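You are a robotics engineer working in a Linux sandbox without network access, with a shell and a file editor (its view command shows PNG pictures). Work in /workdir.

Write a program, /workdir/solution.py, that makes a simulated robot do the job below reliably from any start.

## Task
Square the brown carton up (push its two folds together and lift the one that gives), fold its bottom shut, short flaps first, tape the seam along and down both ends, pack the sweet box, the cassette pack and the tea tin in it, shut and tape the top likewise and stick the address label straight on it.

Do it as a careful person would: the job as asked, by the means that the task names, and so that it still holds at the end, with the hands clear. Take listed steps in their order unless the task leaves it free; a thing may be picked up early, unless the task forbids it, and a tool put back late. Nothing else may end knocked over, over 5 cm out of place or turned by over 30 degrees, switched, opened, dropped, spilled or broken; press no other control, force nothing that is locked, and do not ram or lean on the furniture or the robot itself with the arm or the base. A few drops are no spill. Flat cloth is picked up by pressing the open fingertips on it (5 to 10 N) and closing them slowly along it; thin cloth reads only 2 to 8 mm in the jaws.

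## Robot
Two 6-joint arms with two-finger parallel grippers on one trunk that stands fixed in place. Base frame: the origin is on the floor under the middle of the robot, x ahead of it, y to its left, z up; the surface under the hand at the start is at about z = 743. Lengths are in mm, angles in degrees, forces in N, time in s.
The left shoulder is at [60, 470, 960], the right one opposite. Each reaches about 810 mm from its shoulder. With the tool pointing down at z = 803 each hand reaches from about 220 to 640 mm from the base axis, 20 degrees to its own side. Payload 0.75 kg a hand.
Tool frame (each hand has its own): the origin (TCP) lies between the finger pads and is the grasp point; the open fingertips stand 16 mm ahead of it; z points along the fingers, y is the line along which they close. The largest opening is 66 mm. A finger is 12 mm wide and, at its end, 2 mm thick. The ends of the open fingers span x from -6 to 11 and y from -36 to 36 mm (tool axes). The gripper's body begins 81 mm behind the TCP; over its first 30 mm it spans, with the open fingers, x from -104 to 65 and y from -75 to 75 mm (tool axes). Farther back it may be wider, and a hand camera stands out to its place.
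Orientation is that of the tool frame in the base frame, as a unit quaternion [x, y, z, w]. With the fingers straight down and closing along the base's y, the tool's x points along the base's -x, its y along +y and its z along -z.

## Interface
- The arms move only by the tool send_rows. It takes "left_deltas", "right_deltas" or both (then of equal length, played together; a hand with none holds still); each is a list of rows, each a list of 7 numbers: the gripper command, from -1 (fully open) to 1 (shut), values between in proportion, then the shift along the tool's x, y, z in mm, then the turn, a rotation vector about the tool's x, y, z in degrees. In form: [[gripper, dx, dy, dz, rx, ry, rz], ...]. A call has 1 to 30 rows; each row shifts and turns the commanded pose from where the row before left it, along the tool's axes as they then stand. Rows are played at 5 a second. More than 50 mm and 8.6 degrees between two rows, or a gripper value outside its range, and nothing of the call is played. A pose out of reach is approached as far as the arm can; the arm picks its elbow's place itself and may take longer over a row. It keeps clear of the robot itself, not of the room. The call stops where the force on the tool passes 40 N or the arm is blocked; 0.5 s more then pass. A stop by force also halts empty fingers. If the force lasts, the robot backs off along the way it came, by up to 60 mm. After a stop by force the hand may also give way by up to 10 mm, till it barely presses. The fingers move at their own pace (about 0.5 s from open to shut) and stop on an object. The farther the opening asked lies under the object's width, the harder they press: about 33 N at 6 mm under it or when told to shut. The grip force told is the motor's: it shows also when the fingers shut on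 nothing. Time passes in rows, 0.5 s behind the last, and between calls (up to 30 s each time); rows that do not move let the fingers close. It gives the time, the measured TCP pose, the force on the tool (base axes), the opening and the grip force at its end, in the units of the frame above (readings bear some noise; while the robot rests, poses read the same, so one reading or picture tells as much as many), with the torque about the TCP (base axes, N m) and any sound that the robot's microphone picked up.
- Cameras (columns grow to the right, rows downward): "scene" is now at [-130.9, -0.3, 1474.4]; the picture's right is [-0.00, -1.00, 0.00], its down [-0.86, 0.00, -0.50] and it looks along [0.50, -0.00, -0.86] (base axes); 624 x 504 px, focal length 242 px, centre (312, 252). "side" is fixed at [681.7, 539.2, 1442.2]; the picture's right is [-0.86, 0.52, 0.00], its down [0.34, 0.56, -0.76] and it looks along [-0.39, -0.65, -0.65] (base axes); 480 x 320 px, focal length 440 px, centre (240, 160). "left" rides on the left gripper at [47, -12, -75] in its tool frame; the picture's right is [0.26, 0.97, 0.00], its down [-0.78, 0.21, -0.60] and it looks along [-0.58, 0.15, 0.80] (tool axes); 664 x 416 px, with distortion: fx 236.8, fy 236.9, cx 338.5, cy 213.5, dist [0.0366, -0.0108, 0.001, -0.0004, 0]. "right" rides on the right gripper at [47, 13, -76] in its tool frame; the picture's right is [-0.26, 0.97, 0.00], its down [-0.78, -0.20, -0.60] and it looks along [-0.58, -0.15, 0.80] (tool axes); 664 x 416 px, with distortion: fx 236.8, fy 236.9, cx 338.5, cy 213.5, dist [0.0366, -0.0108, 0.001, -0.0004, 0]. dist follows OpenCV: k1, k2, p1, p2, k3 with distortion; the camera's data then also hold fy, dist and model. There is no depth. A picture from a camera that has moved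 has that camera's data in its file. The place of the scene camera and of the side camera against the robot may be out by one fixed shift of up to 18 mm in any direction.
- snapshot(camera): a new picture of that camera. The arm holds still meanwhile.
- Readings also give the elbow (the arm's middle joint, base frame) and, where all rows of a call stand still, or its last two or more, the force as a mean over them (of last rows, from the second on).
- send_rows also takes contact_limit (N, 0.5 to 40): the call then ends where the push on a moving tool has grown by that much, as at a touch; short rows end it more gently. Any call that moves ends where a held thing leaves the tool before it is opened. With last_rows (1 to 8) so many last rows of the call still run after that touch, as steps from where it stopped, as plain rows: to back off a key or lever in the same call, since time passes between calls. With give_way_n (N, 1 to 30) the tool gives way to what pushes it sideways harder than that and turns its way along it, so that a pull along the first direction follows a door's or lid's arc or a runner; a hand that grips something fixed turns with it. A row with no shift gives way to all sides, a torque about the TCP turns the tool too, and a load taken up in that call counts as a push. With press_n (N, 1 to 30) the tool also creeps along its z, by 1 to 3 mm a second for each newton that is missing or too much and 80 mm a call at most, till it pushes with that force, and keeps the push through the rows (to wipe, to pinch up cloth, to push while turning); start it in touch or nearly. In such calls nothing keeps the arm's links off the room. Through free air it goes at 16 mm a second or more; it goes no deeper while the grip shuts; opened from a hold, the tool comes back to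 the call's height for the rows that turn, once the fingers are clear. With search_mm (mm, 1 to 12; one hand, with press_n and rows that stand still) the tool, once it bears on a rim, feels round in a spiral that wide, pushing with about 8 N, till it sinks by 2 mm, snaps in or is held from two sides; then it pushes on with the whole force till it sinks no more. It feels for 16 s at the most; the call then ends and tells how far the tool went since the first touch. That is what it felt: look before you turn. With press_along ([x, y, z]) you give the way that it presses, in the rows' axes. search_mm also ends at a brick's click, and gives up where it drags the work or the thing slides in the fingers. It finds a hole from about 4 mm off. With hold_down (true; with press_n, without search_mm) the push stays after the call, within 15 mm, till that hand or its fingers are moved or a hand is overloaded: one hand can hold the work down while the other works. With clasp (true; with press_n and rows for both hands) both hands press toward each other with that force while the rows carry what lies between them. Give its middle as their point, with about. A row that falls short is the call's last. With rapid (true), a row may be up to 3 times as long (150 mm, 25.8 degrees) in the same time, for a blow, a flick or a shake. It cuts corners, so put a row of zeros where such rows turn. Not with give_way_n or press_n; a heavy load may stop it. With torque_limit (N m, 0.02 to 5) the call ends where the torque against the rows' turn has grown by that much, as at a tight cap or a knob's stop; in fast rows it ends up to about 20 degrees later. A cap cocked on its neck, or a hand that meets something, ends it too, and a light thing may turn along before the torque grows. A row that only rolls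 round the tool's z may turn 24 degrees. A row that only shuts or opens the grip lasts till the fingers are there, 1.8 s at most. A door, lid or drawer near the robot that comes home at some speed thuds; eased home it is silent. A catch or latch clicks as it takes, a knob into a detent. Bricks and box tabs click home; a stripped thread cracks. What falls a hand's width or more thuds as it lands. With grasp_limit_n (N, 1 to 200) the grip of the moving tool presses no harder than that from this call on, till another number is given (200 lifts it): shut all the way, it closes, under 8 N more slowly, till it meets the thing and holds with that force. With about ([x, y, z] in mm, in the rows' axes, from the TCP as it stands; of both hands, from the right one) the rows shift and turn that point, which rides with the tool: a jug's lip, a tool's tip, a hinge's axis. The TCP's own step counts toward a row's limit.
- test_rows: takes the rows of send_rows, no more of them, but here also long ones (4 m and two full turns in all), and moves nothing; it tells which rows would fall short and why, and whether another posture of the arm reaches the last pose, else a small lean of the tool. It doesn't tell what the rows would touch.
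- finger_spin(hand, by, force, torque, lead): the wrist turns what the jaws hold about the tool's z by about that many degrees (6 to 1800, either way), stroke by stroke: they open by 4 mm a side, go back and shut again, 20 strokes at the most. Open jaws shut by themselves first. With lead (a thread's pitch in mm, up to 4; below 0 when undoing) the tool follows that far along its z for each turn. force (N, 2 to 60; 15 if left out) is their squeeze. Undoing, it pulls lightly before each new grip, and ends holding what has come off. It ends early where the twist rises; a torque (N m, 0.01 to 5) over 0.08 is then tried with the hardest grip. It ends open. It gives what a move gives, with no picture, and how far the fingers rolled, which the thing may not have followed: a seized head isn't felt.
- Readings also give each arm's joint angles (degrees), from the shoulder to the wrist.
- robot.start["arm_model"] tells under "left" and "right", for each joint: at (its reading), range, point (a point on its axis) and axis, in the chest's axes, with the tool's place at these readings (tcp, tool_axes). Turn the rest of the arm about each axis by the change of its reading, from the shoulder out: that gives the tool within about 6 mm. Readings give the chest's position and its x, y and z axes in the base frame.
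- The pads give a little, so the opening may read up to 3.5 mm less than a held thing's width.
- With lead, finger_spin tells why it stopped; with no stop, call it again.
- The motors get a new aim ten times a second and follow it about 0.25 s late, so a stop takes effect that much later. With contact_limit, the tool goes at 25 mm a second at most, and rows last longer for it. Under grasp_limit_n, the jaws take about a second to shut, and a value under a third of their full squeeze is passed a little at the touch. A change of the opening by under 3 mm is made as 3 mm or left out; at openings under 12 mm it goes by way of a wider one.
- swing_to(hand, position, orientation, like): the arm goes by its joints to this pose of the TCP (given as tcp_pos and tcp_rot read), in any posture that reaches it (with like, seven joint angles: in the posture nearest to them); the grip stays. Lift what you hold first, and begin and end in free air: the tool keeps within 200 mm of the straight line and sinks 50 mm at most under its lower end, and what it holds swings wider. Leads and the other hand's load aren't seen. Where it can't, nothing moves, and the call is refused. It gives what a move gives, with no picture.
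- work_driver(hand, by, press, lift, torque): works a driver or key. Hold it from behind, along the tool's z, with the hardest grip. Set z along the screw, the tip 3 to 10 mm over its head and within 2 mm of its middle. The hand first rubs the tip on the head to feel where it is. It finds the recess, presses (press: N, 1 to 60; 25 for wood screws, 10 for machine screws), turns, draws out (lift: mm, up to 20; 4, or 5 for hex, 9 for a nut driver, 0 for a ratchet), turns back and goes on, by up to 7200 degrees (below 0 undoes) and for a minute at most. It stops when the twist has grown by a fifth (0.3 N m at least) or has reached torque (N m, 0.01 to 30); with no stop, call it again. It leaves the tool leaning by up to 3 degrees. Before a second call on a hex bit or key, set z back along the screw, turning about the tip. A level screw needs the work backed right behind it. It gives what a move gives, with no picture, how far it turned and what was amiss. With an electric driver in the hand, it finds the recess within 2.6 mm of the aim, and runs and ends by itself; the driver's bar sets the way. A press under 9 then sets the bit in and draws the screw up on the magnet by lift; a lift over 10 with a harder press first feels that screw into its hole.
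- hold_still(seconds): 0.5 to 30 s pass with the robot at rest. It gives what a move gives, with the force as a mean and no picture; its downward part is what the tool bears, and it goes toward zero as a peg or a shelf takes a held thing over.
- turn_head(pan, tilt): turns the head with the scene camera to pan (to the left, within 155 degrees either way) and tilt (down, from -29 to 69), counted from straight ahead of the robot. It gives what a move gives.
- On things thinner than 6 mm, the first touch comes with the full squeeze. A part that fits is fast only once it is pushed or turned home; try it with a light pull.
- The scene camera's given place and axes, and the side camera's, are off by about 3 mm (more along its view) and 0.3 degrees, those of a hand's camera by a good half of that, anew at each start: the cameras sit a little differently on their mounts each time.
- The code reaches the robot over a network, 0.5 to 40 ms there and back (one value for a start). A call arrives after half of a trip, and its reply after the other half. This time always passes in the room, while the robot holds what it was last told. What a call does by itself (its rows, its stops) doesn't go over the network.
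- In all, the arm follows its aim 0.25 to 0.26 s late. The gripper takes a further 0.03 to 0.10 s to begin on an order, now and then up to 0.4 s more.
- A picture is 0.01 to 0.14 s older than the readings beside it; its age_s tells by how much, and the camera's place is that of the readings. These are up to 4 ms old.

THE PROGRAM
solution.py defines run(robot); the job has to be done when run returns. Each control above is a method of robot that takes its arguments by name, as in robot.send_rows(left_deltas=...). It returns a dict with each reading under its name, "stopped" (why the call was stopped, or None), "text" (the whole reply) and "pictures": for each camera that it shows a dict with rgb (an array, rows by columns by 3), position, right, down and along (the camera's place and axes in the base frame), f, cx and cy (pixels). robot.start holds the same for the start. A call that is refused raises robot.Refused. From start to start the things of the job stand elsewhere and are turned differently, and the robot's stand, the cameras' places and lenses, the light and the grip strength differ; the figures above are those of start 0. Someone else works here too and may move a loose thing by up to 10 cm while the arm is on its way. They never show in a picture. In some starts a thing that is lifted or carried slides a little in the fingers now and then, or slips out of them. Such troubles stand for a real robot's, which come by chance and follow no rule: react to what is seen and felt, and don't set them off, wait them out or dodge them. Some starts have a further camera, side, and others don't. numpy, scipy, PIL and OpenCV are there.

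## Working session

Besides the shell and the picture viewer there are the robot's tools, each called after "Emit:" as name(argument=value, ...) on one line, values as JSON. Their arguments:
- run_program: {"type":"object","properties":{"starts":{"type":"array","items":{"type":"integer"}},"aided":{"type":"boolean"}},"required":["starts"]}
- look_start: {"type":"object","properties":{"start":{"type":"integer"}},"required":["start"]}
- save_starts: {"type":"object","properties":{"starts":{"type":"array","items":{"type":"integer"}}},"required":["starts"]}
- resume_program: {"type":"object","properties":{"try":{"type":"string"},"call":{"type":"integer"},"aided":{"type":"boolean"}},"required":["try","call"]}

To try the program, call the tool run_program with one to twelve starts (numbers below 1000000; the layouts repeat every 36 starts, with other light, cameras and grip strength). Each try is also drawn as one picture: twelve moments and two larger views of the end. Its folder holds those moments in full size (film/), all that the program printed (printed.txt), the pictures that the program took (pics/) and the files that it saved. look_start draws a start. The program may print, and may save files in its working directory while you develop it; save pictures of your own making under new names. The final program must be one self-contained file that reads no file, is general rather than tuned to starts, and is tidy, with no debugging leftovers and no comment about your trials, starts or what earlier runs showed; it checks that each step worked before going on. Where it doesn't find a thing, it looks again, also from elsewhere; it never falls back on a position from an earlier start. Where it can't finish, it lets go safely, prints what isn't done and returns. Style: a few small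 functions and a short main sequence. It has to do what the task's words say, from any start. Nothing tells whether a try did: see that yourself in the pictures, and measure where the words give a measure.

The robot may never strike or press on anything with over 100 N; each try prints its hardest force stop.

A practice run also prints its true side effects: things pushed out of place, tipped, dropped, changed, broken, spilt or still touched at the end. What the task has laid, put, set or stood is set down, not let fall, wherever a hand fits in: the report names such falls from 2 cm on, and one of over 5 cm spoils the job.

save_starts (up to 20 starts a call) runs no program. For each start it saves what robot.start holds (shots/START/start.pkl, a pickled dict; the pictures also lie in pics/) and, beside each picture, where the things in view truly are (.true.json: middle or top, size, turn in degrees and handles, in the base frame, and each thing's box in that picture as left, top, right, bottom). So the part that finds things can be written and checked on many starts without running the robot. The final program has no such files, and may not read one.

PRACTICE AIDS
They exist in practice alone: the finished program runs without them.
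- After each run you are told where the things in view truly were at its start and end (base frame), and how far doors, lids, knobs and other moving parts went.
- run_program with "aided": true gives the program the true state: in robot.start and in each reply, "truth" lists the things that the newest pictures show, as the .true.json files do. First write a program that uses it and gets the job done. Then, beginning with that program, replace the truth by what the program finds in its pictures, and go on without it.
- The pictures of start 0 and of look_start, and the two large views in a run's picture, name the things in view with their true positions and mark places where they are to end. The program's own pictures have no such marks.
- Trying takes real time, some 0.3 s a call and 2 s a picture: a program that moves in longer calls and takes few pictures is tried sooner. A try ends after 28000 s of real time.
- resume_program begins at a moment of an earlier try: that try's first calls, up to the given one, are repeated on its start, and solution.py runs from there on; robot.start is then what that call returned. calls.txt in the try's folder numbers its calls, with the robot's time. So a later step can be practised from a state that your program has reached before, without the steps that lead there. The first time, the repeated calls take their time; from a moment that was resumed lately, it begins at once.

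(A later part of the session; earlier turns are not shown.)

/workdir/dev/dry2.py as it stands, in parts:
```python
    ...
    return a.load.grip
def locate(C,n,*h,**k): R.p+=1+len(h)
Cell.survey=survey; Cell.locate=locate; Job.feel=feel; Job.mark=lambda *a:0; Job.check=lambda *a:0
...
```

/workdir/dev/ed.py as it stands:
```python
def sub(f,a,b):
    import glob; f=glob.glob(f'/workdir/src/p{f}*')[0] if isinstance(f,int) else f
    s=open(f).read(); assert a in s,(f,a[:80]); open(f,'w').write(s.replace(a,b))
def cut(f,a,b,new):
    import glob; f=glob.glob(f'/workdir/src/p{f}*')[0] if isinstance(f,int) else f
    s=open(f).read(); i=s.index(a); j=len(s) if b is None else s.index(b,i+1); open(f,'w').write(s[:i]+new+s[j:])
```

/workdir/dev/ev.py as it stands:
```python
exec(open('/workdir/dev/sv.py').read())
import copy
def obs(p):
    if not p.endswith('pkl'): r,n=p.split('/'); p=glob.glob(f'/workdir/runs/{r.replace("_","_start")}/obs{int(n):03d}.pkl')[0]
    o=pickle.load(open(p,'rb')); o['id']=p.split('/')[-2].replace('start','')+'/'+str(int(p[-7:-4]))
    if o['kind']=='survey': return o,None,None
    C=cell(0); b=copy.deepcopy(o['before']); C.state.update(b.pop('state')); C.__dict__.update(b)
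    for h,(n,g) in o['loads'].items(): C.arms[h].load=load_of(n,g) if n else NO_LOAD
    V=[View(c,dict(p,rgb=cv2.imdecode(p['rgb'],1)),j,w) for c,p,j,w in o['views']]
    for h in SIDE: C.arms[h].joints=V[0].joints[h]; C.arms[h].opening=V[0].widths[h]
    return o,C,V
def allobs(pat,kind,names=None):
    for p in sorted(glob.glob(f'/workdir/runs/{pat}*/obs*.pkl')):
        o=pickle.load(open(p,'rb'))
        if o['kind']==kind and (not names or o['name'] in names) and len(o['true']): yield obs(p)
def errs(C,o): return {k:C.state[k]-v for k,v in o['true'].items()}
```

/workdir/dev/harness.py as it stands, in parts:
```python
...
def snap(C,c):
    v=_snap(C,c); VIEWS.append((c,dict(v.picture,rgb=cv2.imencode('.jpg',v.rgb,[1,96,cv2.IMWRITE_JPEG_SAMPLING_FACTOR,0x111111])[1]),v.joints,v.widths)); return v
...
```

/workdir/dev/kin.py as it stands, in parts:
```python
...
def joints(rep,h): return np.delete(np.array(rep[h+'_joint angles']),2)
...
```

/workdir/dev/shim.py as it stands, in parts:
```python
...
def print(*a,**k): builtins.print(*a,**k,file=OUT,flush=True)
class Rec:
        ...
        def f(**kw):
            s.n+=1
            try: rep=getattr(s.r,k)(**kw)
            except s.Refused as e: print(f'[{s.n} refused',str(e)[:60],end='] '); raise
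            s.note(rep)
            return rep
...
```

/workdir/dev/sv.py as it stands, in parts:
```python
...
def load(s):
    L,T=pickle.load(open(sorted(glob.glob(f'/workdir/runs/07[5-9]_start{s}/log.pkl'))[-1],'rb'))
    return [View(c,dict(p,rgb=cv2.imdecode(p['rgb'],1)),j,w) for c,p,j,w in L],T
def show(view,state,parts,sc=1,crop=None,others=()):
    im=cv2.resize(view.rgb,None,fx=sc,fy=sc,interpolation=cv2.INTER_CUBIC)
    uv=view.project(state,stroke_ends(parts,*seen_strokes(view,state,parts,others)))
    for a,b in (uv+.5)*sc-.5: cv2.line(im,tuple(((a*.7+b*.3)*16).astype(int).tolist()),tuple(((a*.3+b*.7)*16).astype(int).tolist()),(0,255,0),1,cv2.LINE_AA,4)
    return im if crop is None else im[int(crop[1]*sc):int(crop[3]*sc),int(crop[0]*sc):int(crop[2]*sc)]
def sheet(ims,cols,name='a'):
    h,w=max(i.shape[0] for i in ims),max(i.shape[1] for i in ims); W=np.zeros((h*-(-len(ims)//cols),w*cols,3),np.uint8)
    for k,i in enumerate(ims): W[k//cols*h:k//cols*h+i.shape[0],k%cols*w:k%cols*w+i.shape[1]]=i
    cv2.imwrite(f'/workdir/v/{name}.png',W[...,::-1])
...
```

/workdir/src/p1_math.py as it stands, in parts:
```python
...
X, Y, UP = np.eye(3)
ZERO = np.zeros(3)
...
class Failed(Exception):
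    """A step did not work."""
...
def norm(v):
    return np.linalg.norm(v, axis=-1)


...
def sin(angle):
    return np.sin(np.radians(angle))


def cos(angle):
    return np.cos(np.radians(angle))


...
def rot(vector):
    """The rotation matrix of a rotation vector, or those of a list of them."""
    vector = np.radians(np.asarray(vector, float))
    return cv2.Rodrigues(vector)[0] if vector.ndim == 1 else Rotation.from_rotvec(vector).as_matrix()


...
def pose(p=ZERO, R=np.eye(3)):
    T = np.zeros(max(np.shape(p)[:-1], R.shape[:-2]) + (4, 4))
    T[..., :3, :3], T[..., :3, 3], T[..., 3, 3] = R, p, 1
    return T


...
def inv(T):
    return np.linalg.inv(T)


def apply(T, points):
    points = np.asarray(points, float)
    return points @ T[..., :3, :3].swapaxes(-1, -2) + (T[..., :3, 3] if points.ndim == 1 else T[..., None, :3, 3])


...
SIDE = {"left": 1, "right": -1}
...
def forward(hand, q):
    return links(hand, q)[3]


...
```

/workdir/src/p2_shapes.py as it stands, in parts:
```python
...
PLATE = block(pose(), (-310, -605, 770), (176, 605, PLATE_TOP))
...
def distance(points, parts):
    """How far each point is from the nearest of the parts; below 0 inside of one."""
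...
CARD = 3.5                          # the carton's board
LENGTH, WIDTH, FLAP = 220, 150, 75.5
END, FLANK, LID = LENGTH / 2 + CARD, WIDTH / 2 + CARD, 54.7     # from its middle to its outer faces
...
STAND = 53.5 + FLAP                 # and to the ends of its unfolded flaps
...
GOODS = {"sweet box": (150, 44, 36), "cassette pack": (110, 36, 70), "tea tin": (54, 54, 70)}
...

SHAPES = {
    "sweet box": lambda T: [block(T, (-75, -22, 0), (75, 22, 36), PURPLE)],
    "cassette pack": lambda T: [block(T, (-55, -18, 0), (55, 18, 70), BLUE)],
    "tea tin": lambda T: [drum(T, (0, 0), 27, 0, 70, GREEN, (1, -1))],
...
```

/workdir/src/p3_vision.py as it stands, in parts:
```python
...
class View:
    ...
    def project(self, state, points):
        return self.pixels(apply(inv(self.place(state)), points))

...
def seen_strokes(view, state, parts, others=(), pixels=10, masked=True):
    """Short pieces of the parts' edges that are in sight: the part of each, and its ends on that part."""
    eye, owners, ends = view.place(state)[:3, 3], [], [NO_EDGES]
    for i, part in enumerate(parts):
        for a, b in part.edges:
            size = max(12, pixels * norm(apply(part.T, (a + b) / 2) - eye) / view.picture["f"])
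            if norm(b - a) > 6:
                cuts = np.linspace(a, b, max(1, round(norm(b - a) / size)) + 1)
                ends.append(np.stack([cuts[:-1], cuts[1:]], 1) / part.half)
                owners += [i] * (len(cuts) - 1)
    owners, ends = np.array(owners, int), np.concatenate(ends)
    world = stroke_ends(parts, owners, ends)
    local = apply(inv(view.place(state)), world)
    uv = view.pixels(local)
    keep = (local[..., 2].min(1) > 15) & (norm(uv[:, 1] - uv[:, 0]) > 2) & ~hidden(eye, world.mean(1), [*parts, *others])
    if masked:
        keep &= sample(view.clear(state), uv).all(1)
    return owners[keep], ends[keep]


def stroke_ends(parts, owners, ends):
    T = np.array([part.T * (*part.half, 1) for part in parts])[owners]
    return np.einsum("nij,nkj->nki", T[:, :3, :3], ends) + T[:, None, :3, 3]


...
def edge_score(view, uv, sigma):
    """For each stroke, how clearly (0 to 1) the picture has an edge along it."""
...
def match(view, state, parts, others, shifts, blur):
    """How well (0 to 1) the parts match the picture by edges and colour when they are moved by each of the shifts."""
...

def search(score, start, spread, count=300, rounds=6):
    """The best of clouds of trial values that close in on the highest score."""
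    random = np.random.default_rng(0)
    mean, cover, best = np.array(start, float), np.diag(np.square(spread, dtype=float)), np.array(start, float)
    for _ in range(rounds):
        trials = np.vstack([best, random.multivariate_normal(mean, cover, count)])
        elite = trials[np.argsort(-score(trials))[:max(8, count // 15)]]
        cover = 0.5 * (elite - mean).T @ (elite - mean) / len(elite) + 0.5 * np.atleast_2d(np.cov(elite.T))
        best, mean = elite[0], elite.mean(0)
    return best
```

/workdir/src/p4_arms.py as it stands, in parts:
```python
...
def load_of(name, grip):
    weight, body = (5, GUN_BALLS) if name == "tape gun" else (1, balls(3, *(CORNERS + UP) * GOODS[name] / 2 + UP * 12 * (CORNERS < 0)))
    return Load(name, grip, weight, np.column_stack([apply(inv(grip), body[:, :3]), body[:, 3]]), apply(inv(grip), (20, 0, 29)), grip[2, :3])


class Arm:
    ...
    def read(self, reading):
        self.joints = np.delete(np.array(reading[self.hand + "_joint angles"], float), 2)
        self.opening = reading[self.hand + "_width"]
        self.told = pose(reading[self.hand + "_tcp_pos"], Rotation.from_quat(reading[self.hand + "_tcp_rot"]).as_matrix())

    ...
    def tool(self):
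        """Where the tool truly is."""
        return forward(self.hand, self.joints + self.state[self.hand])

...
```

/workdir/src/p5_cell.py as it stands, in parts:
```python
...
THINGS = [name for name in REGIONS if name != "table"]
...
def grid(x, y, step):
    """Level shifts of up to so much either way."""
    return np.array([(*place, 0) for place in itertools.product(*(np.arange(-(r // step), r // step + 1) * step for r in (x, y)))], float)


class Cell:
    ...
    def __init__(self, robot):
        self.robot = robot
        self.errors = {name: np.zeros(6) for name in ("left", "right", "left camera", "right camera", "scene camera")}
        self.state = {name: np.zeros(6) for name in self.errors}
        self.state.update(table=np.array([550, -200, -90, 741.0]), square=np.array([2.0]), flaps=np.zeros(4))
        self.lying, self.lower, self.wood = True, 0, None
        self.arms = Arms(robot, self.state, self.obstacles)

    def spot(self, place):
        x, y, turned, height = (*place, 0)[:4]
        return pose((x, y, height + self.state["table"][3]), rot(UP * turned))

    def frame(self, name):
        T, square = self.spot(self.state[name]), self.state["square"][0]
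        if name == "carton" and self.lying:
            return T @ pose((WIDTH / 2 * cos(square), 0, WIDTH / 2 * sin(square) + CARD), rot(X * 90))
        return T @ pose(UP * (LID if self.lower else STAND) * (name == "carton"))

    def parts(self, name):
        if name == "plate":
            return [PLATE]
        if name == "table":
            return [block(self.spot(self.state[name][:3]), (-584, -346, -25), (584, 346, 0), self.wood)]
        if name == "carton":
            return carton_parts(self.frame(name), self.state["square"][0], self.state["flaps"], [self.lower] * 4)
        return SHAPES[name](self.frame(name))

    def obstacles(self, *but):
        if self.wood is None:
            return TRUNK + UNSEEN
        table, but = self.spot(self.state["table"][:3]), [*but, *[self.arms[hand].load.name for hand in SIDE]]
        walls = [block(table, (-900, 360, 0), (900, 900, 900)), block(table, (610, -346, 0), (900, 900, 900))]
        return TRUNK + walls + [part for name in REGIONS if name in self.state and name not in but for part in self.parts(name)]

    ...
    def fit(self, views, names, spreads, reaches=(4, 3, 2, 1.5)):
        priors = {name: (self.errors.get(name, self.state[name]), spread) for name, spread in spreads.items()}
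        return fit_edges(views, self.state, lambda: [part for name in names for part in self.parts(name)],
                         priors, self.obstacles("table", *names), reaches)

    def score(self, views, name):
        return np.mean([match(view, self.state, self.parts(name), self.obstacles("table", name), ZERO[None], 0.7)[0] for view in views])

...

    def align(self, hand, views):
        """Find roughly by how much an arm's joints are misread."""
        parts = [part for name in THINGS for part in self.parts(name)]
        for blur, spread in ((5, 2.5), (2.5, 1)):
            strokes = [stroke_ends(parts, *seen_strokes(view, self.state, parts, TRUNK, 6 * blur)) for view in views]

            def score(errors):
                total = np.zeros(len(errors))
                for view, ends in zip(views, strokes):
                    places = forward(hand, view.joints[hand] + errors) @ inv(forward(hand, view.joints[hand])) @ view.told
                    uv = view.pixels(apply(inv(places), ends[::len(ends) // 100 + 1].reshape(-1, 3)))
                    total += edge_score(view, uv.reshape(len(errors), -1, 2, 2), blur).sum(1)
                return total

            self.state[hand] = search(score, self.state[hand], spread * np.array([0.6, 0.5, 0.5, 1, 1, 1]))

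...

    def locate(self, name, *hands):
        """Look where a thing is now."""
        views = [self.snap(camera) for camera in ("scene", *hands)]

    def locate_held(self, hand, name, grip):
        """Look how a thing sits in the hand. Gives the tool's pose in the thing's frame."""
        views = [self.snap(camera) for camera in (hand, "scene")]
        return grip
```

View /workdir/v/a.png

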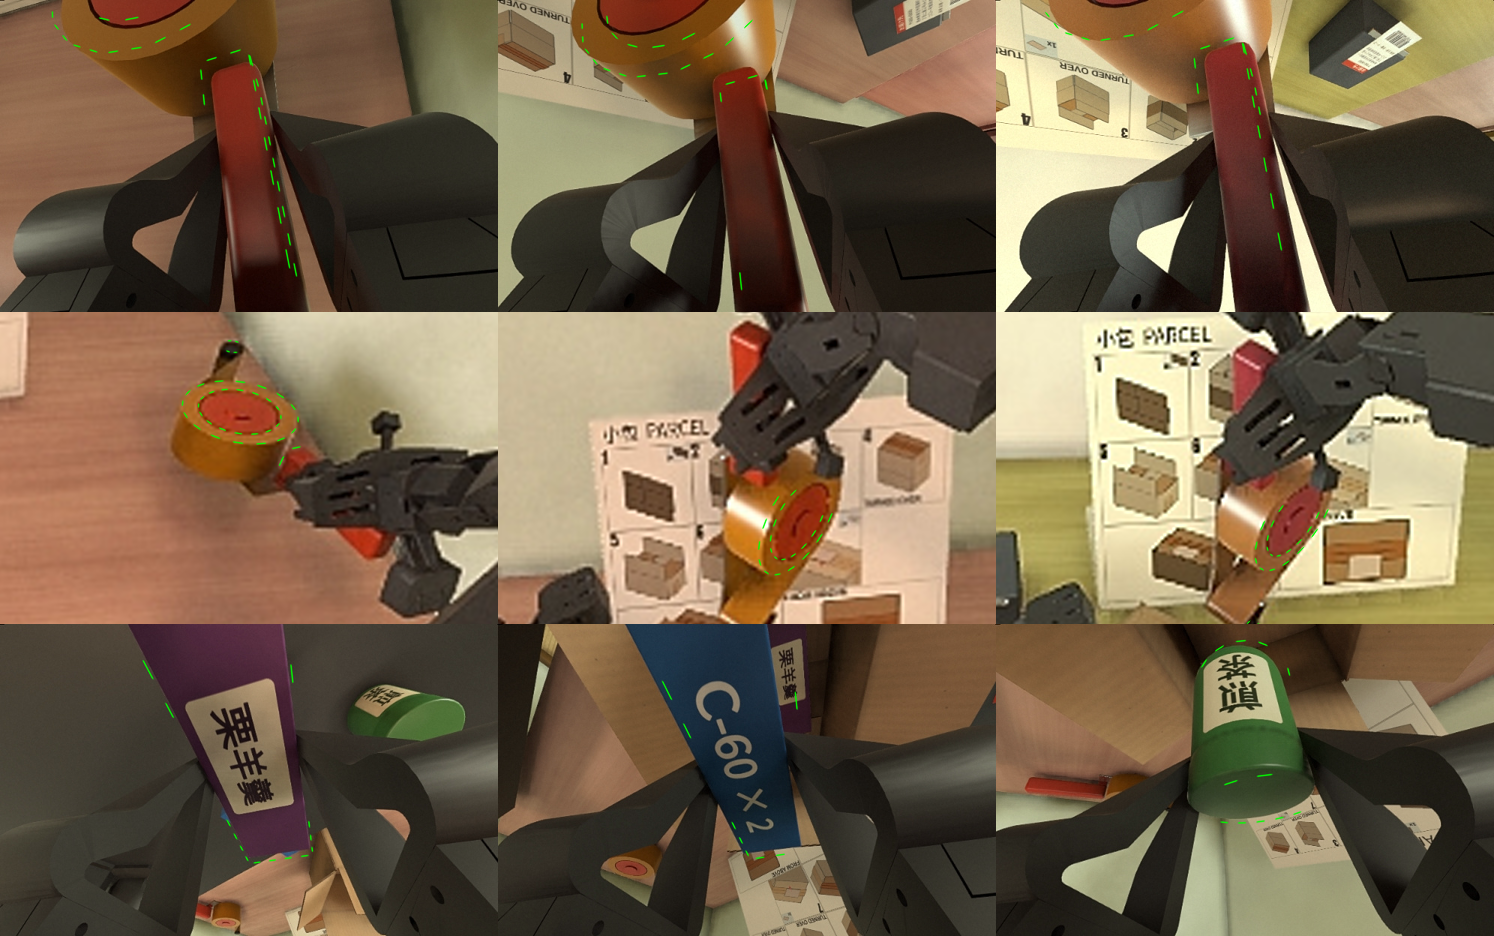

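```bash
cd /workdir && cat > /tmp/e.py <<'E'
exec(open('/workdir/dev/ed.py').read())
sub(3,'''            size = max(12, pixels * norm(apply(part.T, (a + b) / 2) - eye) / view.picture["f"])
''','''            away = norm(apply(part.T, (a + b) / 2) - eye)
            size = max(min(12, away / 15), pixels * away / view.picture["f"])
''')
sub(3,"def search(",'''def evidence(view, state, parts, others):
    """How much speaks for the parts' edges in a picture, less what speaks against them."""
    uv = view.project(state, stroke_ends(parts, *seen_strokes(view, state, parts, others)))
    return (edge_score(view, uv, 1 if view.camera == "scene" else 2.5) - 0.3).sum()


def search(''')
cut(5,"    def frame(","    def parts(",'''    def frame(self, name):
        for arm in self.arms.arm.values():
            if arm.load.name == name:
                return arm.tool @ pose(self.state["slip"][:3], rot(self.state["slip"][3:])) @ inv(arm.load.grip)
        T, square = self.spot(self.state[name]), self.state["square"][0]
        if name != "carton":
            return T @ ATTITUDES.get(name, [pose()])[self.attitude.get(name, 0)]
        if self.lying:
            return T @ pose((WIDTH / 2 * cos(square), 0, WIDTH / 2 * sin(square) + CARD), rot(X * 90))
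        return T @ pose(UP * (LID if self.lower else STAND))

''')
sub(5,"flaps=np.zeros(4))","flaps=np.zeros(4), slip=np.zeros(6))")
sub(5,"self.lying, self.lower, self.wood = True, 0, None","self.lying, self.lower, self.wood, self.attitude = True, 0, None, {}")
sub(2,"\n\nSHAPES = {",'''# How a thing may rest: as it should, or on its side after a fall.
ATTITUDES = {name: [pose(), pose((0, size[2] / 2, size[1] / 2), rot(X * 90))] for name, size in GOODS.items()}

SHAPES = {''')
cut(5,"    def score(","    def align(",'''    def score(self, views, name, shifts=ZERO[None], coarse=1):
        """How well a thing matches the pictures when it is moved by each of the shifts."""
        parts, others = self.parts(name), self.obstacles("table", name) if name in THINGS else [PLATE]
        blurs = [0.7 * coarse ** (1 if view.camera == "scene" else 3) for view in views]
        return norm(np.column_stack([match(view, self.state, parts, others, shifts, blur) for view, blur in zip(views, blurs)]))

    def scan(self, views, name, middle, size, turns):
        """The places in a region where a thing matches the pictures best."""
        state, found, shifts = self.state, [], grid(*size, 12)
        taken = np.array([ZERO, *[apply(self.frame(other), UP * 5) for other in THINGS if other in state and other != name]])
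        height = state[name][3] if name in state else 0
        for turned in turns:
            state[name] = np.array([*middle, turned, height], float)
            scores = self.score(views, name, shifts, 2) * (distance(taken - shifts[:, None], self.parts(name)).min(1) > 4)
            found.append((-scores.max(), state[name] + [*shifts[scores.argmax()], 0]))
        return [place for _, place in sorted(found, key=first)[:4]]

    def fit_best(self, views, name, guesses, spreads, reaches=(4, 3, 2, 1.5)):
        """Fit a thing from some guesses of the first entry of spreads, and keep the best fit. The first guess is favoured."""
        before, fitted = {key: self.state[key] for key in spreads}, []
        for guess in guesses:
            self.state.update({key: np.array(value, float) for key, value in {**before, next(iter(spreads)): guess}.items()})
            self.fit(views, [name], spreads, reaches)
            fitted.append((self.score(views, name)[0] * (0.93 if fitted else 1), {key: self.state[key] for key in spreads}))
        score, best = max(fitted, key=first)
        self.state.update(best)
        return score

    def find(self, views, name, *region):
        """Search a region of the first picture for a thing."""
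        return self.fit_best(views, name, self.scan(views[:1], name, *region), {name: (20, 20, 8, 0)})

    def track(self, views, name):
        """Search round the place where a thing is expected. The arms' errors may give a little, to be right just there."""
        state, expected = self.state, self.state[name]
        spreads = {name: (12, 12, 5, 0), **{view.camera: [0.15] * 6 for view in views if view.camera in SIDE}}
        if name == "carton" and state["square"][0] > 10:
            spreads.update(square=[4], flaps=[0 if self.lying else 6] * 4)
        guesses = self.scan(views, name, expected[:2], (132, 132), expected[2] + np.arange(-14, 15, 7))
        score = self.fit_best(views, name, [expected, *guesses[:2]], spreads, (8, 5, 3, 2))
        if name == "carton" and not self.lying:
            state["flaps"][:] = [self.flap_angle(views, flap) for flap in range(4)]
            self.fit(views, [name], {**spreads, "flaps": [2] * 4}, (3, 2))
        return score

    def flap_angle(self, views, flap):
        """The angle at which one of the upper flaps shows best; where it does not show, the expected one."""
        flaps, others, rated = self.state["flaps"], self.parts("carton"), []
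        expected = flaps[flap]
        del others[3 * flap + 1]
        for flaps[flap] in (*range(-70, 110, 5), expected):
            shown = sum(evidence(view, self.state, [self.parts("carton")[3 * flap + 1]], others) for view in views)
            rated.append((shown - min(abs(flaps[flap] - expected) / 8, 4), flaps[flap]))
        return max(rated)[1]

''')
cut(5,"    def locate(",None,'''    def locate(self, name, *hands):
        """Look where a thing is now, with the head and these hands."""
        if self.track([self.snap(camera) for camera in ("scene", *hands)], name) < 0.25:
            raise Failed(f"the {name} is not where it should be")

    def locate_held(self, hand):
        """Look how the load sits in a hand."""
        self.track_held([self.snap(camera) for camera in (hand, "scene")], self.arms[hand])

    def track_held(self, views, arm):
        name = arm.load.name
        guesses = [(*-arm.tool[2, :3] * (slid, 0, slid), 0, 0, 0) for slid in (0, 6, 12, 20)]
        self.fit_best(views, name, guesses, {"slip": (4, 1, 4, 1, 2, 1), arm.hand: [0.15] * 6}, (12, 8, 5, 3))
        arm.load = load_of(name, inv(self.frame(name)) @ arm.tool)
        self.state["slip"] = np.zeros(6)
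''')
E
python3 /tmp/e.py; cat > dev/t_loc.py <<'E'
exec(open('/workdir/dev/ev.py').read())
import collections
S=collections.defaultdict(list); t0=time.time(); rnd=np.random.default_rng(1); D=float(sys.argv[2]); N=0
for o,C,V in allobs(sys.argv[1],'locate'):
    n=o['name']; a=rnd.uniform(0,360); C.state[n][:3]+=D*np.array([cos(a),sin(a),rnd.uniform(-.1,.1)])*rnd.uniform(.3,1); N+=1
    sc=C.track(V,n); E=errs(C,o); e=E[n]; e[2]*=n!='tea tin'
    nu=max(norm((forward(v.camera,v.joints[v.camera]+C.state[v.camera])-forward(v.camera,v.joints[v.camera]+C.errors[v.camera]))[:3,3]) for v in V[1:]) if len(V)>1 else 0
    S[n[:5]].append((norm(e[:2]),abs(e[2]),abs(E.get('square',[0])[0]),np.abs(E.get('flaps',0)).max(),nu,sc))
    if norm(e[:2])>9 or abs(e[2])>3 or np.abs(E.get('flaps',0)).max()>12 or sc<.33 or nu>6: print(o['id'],o['step'],n[:4],*map(f,E.values()),f(sc,2),f(nu))
for k,v in sorted(S.items()): print(k,len(v),f(np.median(v,0),1),f(np.max(v,0)[:5]),f(np.min(v,0)[5:],2))
print((time.time()-t0)/N)
E
export OMP_NUM_THREADS=1; (timeout 560 python3 dev/t_loc.py "089_start[21]" 0 > /tmp/a.txt & timeout 560 python3 dev/t_loc.py "089_start[21]" 100 > /tmp/b.txt; wait); cat /tmp/a.txt /tmp/b.txt
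```

```text
089_16/29 10 cart (-1) (-15 -4 2 -126) (-2 3 0 0) (0.62) (2)
089_16/30 10 cart (-0) (-5 -17 -3 -10) (1 1 -0 0) (0.64) (2)
089_16/33 10 cart (-1) (1 -53 -5 -125) (-2 3 0 0) (0.47) (0)
089_16/37 11 cart (3) (-9 -15 -11 -141) (-1 0 -0 0) (0.54) (1)
089_16/38 11 cart (-0) (-5 -140 -11 -139) (-0 1 -0 0) (0.69) (1)
089_16/39 12 cart (-0) (-101 0 -15 -100) (1 2 0 0) (0.59) (1)
089_16/42 13 cart (0) (-0 14 -0 -2) (3 1 1 0) (0.51) (1)
089_16/51 16 cart (0) (-2 -3 85 -2) (2 0 -0 0) (0.48) (1)
089_16/60 19 cart (-1) (-19 -0 -2 -9) (1 1 0 0) (0.61) (1)
089_16/61 19 cart (1) (-1 -54 -0 -5) (1 1 -0 0) (0.60) (2)
089_16/64 19 cart (0) (-106 0 -4 -0) (1 2 0 0) (0.52) (0)
089_16/72 21 cart (-1) (-106 -49 5 0) (2 1 0 0) (0.46) (1)
089_2/11 3 swee (-1 -8 3 0) (0.49) (0)
089_2/14 3 swee (10 6 0 0) (0.46) (1)
089_2/27 10 cart (-1) (-14 -1 1 -124) (-2 -2 0 0) (0.61) (1)
089_2/28 10 cart (1) (-1 -12 -2 -20) (-1 -2 -0 0) (0.57) (3)
089_2/31 10 cart (-0) (-112 -0 5 0) (-2 -2 -0 0) (0.48) (0)
089_2/35 11 cart (-1) (-2 -1 -6 -147) (-2 -4 -1 0) (0.45) (2)
089_2/36 11 cart (-1) (-6 -138 -7 -133) (1 -4 -0 0) (0.41) (3)
089_2/37 11 cart (-1) (-0 -12 5 -17) (-18 -3 -0 0) (0.45) (3)
089_2/38 12 cart (-0) (-41 -68 -16 -0) (-3 -3 -0 0) (0.54) (2)
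089_2/42 14 cart (0) (0 98 -2 1) (-2 -3 -0 0) (0.45) (1)
089_2/43 14 cart (-0) (0 93 -2 -0) (-2 -3 -1 0) (0.69) (1)
089_2/59 19 cart (0) (-31 -2 -3 -6) (-3 -2 -0 0) (0.59) (0)
089_2/60 19 cart (0) (-1 -45 -2 -16) (-1 -2 -1 0) (0.62) (2)
089_2/63 19 cart (-0) (-10 -50 1 -5) (-2 -3 -0 0) (0.64) (0)
089_2/64 19 cart (-1) (-14 -0 1 -5) (-3 -1 0 0) (0.66) (0)
089_2/65 19 cart (0) (-1 -2 -2 -15) (0 -2 -0 0) (0.65) (2)
089_2/69 19 cart (-1) (-107 -0 -5 0) (-0 -4 -0 0) (0.45) (0)
089_2/75 21 cart (-0) (-108 -55 -36 1) (-4 -2 -0 0) (0.39) (0)
089_2/76 21 cart (-1) (-105 -56 -36 -0) (-3 -1 -0 0) (0.38) (1)
089_29/32 10 cart (-1) (1 -4 1 -129) (-0 1 -0 0) (0.61) (1)
089_29/33 10 cart (-0) (-1 -9 0 -128) (0 0 0 0) (0.63) (2)
089_29/36 10 cart (0) (-111 -63 5 0) (1 0 -0 0) (0.50) (0)
089_29/40 11 cart (-2) (-6 -151 -5 -15) (0 -1 -0 0) (0.51) (2)
089_29/41 11 cart (-1) (-9 -141 -16 -140) (-2 -2 1 0) (0.58) (1)
089_29/42 12 cart (-1) (-40 -76 -18 -115) (-4 -2 0 0) (0.58) (1)
089_29/58 17 cart (1) (1 34 -1 -2) (-1 -1 -0 0) (0.52) (1)
089_29/63 19 cart (-1) (0 -3 -2 -120) (-3 1 0 0) (0.68) (1)
089_29/64 19 cart (-1) (-2 -6 0 -15) (0 1 0 0) (0.65) (1)
089_29/67 19 cart (-1) (0 -80 4 -120) (-2 0 -0 0) (0.53) (0)
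089_29/75 21 cart (-1) (-29 -31 -54 0) (-1 0 0 0) (0.48) (1)
carto 107 (2.7 0.3 0.5 3.7 1.5 0.6) (18 2 3 151 3) (0.38)
casse 9 (2.8 0.3 0.0 0.0 1.6 0.7) (6 1 0 0 3) (0.46)
feede 3 (5.5 0.3 0.0 0.0 1.3 0.8) (8 0 0 0 2) (0.74)
sweet 10 (4.7 0.4 0.0 0.0 1.8 0.6) (12 3 0 0 4) (0.46)
tape  27 (5.6 0.5 0.0 0.0 1.6 0.6) (8 2 0 0 3) (0.47)
tea t 9 (3.1 0.0 0.0 0.0 2.3 0.6) (6 0 0 0 3) (0.46)
1.9904999270583643
089_16/13 3 swee (10 3 1 0) (0.44) (2)
089_16/21 6 cart (-5) (-0 0 0 0) (91 27 2 0) (0.38) (5)
089_16/25 8 cart (-7) (7 -106 73 -2) (151 -4 2 0) (0.44) (2)
089_16/28 10 cart (7) (7 -15 2 -91) (70 -61 -23 0) (0.27) (1)
089_16/29 10 cart (-1) (-15 -4 1 -126) (-2 3 0 0) (0.59) (2)
089_16/30 10 cart (0) (-1 -17 1 -125) (3 2 -0 0) (0.69) (4)
089_16/33 10 cart (-0) (-113 -53 -4 -126) (1 2 -0 0) (0.43) (0)
089_16/37 11 cart (-4) (-21 -145 -11 -135) (2 -2 -0 0) (0.49) (1)
089_16/38 11 cart (-3) (7 -149 6 0) (-9 2 1 0) (0.49) (4)
089_16/39 12 cart (1) (-101 0 -15 -99) (1 3 -0 0) (0.53) (2)
089_16/45 15 swee (10 7 0 0) (0.49) (2)
089_16/51 16 cart (0) (-2 -3 85 -2) (2 0 -0 0) (0.44) (1)
089_16/53 17 tea  (-5 3 0 0) (0.12) (0)
089_16/60 19 cart (-2) (-35 0 -0 -10) (1 1 0 0) (0.51) (2)
089_16/61 19 cart (-1) (-1 -5 -0 -15) (3 -1 -0 0) (0.59) (2)
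089_16/64 19 cart (0) (-106 -0 -4 -0) (1 2 0 0) (0.48) (0)
089_16/72 21 cart (-0) (-106 -49 -32 0) (2 2 0 0) (0.40) (1)
089_2/11 3 swee (-2 1 -4 0) (0.34) (0)
089_2/23 8 cart (-2) (1 -66 76 -90) (155 -13 -1 0) (0.37) (2)
089_2/24 9 cart (-3) (1 0 -5 0) (-9 -3 2 0) (0.54) (3)
089_2/27 10 cart (-1) (-14 -1 1 -124) (-2 -2 0 0) (0.57) (1)
089_2/31 10 cart (-0) (-112 -0 4 0) (-2 -2 -0 0) (0.45) (0)
089_2/35 11 cart (1) (0 -13 -10 -147) (-3 -12 -4 0) (0.38) (2)
089_2/36 11 cart (-1) (-9 -138 -11 -137) (1 -8 -1 0) (0.49) (2)
089_2/37 11 cart (1) (-2 -0 -10 -137) (-9 -4 -4 0) (0.51) (1)
089_2/38 12 cart (0) (-40 -69 -16 -92) (-2 -3 0 0) (0.50) (1)
089_2/41 13 cart (-0) (3 -0 -4 -6) (26 -39 -11 0) (0.30) (1)
089_2/43 14 cart (-0) (0 93 -2 -0) (-2 -3 -1 0) (0.65) (1)
089_2/52 17 tea  (-6 -0 0 0) (0.29) (0)
089_2/59 19 cart (-0) (-31 -5 -3 -6) (-3 -2 -0 0) (0.54) (0)
089_2/62 19 cart (-1) (2 -119 2 -29) (-1 -2 -0 0) (0.47) (1)
089_2/63 19 cart (-0) (-10 -50 1 -5) (-2 -2 -0 0) (0.64) (0)
089_2/64 19 cart (-1) (-14 -1 1 -5) (-3 -1 0 0) (0.62) (0)
089_2/65 19 cart (-1) (-1 -6 -2 -15) (12 -13 -0 0) (0.49) (1)
089_2/69 19 cart (-1) (-107 -0 -5 0) (-0 -4 -0 0) (0.43) (0)
089_2/75 21 cart (6) (-7 0 0 5) (18 10 -0 0) (0.32) (1)
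089_2/76 21 cart (-3) (-111 0 -26 0) (2 5 3 0) (0.35) (1)
089_29/13 3 swee (3 2 -4 0) (0.27) (0)
089_29/32 10 cart (-1) (1 -4 1 -129) (-0 1 -0 0) (0.59) (1)
089_29/33 10 cart (2) (-2 -18 0 -127) (2 -2 0 0) (0.69) (2)
089_29/36 10 cart (0) (-111 -63 5 0) (1 0 -0 0) (0.46) (0)
089_29/39 10 tape (11 -1 1 0) (0.30) (1)
089_29/40 11 cart (-6) (-109 -155 -1 -16) (-6 0 1 0) (0.50) (2)
089_29/41 11 cart (2) (-10 -147 -11 -140) (-5 0 -2 0) (0.54) (2)
089_29/42 12 cart (-1) (-41 -1 -20 -114) (-4 -3 1 0) (0.47) (2)
089_29/45 13 cart (-5) (-3 -12 20 0) (-24 -18 12 0) (0.34) (1)
089_29/58 17 cart (-1) (3 93 5 1) (-4 2 0 0) (0.50) (1)
089_29/63 19 cart (0) (-24 -3 -2 -120) (-2 1 0 0) (0.65) (1)
089_29/64 19 cart (-1) (-0 -6 -0 -120) (2 0 -0 0) (0.66) (2)
089_29/65 19 tape (11 -1 1 0) (0.33) (1)
089_29/67 19 cart (-2) (0 -0 4 -119) (-2 -0 -0 0) (0.51) (0)
089_29/70 19 tape (1 -8 12 0) (0.36) (2)
089_29/75 21 cart (-1) (2 -25 -5 0) (4 -38 0 0) (0.28) (3)
carto 107 (3.4 0.3 0.6 4.9 1.7 0.5) (156 23 7 155 5) (0.27)
casse 9 (2.9 0.2 0.0 0.0 1.6 0.7) (6 1 0 0 3) (0.43)
feede 3 (5.5 0.3 0.0 0.0 1.3 0.8) (8 0 0 0 1) (0.69)
sweet 10 (3.9 0.5 0.0 0.0 1.2 0.5) (12 4 0 0 4) (0.27)
tape  27 (6.1 0.5 0.0 0.0 1.4 0.6) (11 12 0 0 3) (0.30)
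tea t 9 (2.7 0.0 0.0 0.0 0.5 0.4) (8 0 0 0 3) (0.12)
1.943821011167584
```

```bash
cd /workdir && cat > dev/t_show.py <<'E'
exec(open('/workdir/dev/ev.py').read())
ims=[]
for i in sys.argv[1:]:
    o,C,V=obs(i); n=o['name']; sc=C.track(V,n); print(i,f(sc,2),*map(f,errs(C,o).values())); P=C.parts(n)
    c=V[0].project(C.state,C.frame(n)[:3,3]); ims.append(show(V[0],C.state,P,2.4,(max(c[0]-83,0),c[1]-52,c[0]+83,c[1]+52))); ims+=[show(v,C.state,P,.6) for v in V[1:]]; ims+=[ims[-1]*0]*(3-len(V))
sheet(ims,3)
E
OMP_NUM_THREADS=1 timeout 100 python3 dev/t_show.py 089_2/37 089_2/14
```

```text
089_2/37 (0.45) (-1) (-0 -12 5 -17) (-18 -3 -0 0)
089_2/14 (0.46) (10 6 0 0)
```

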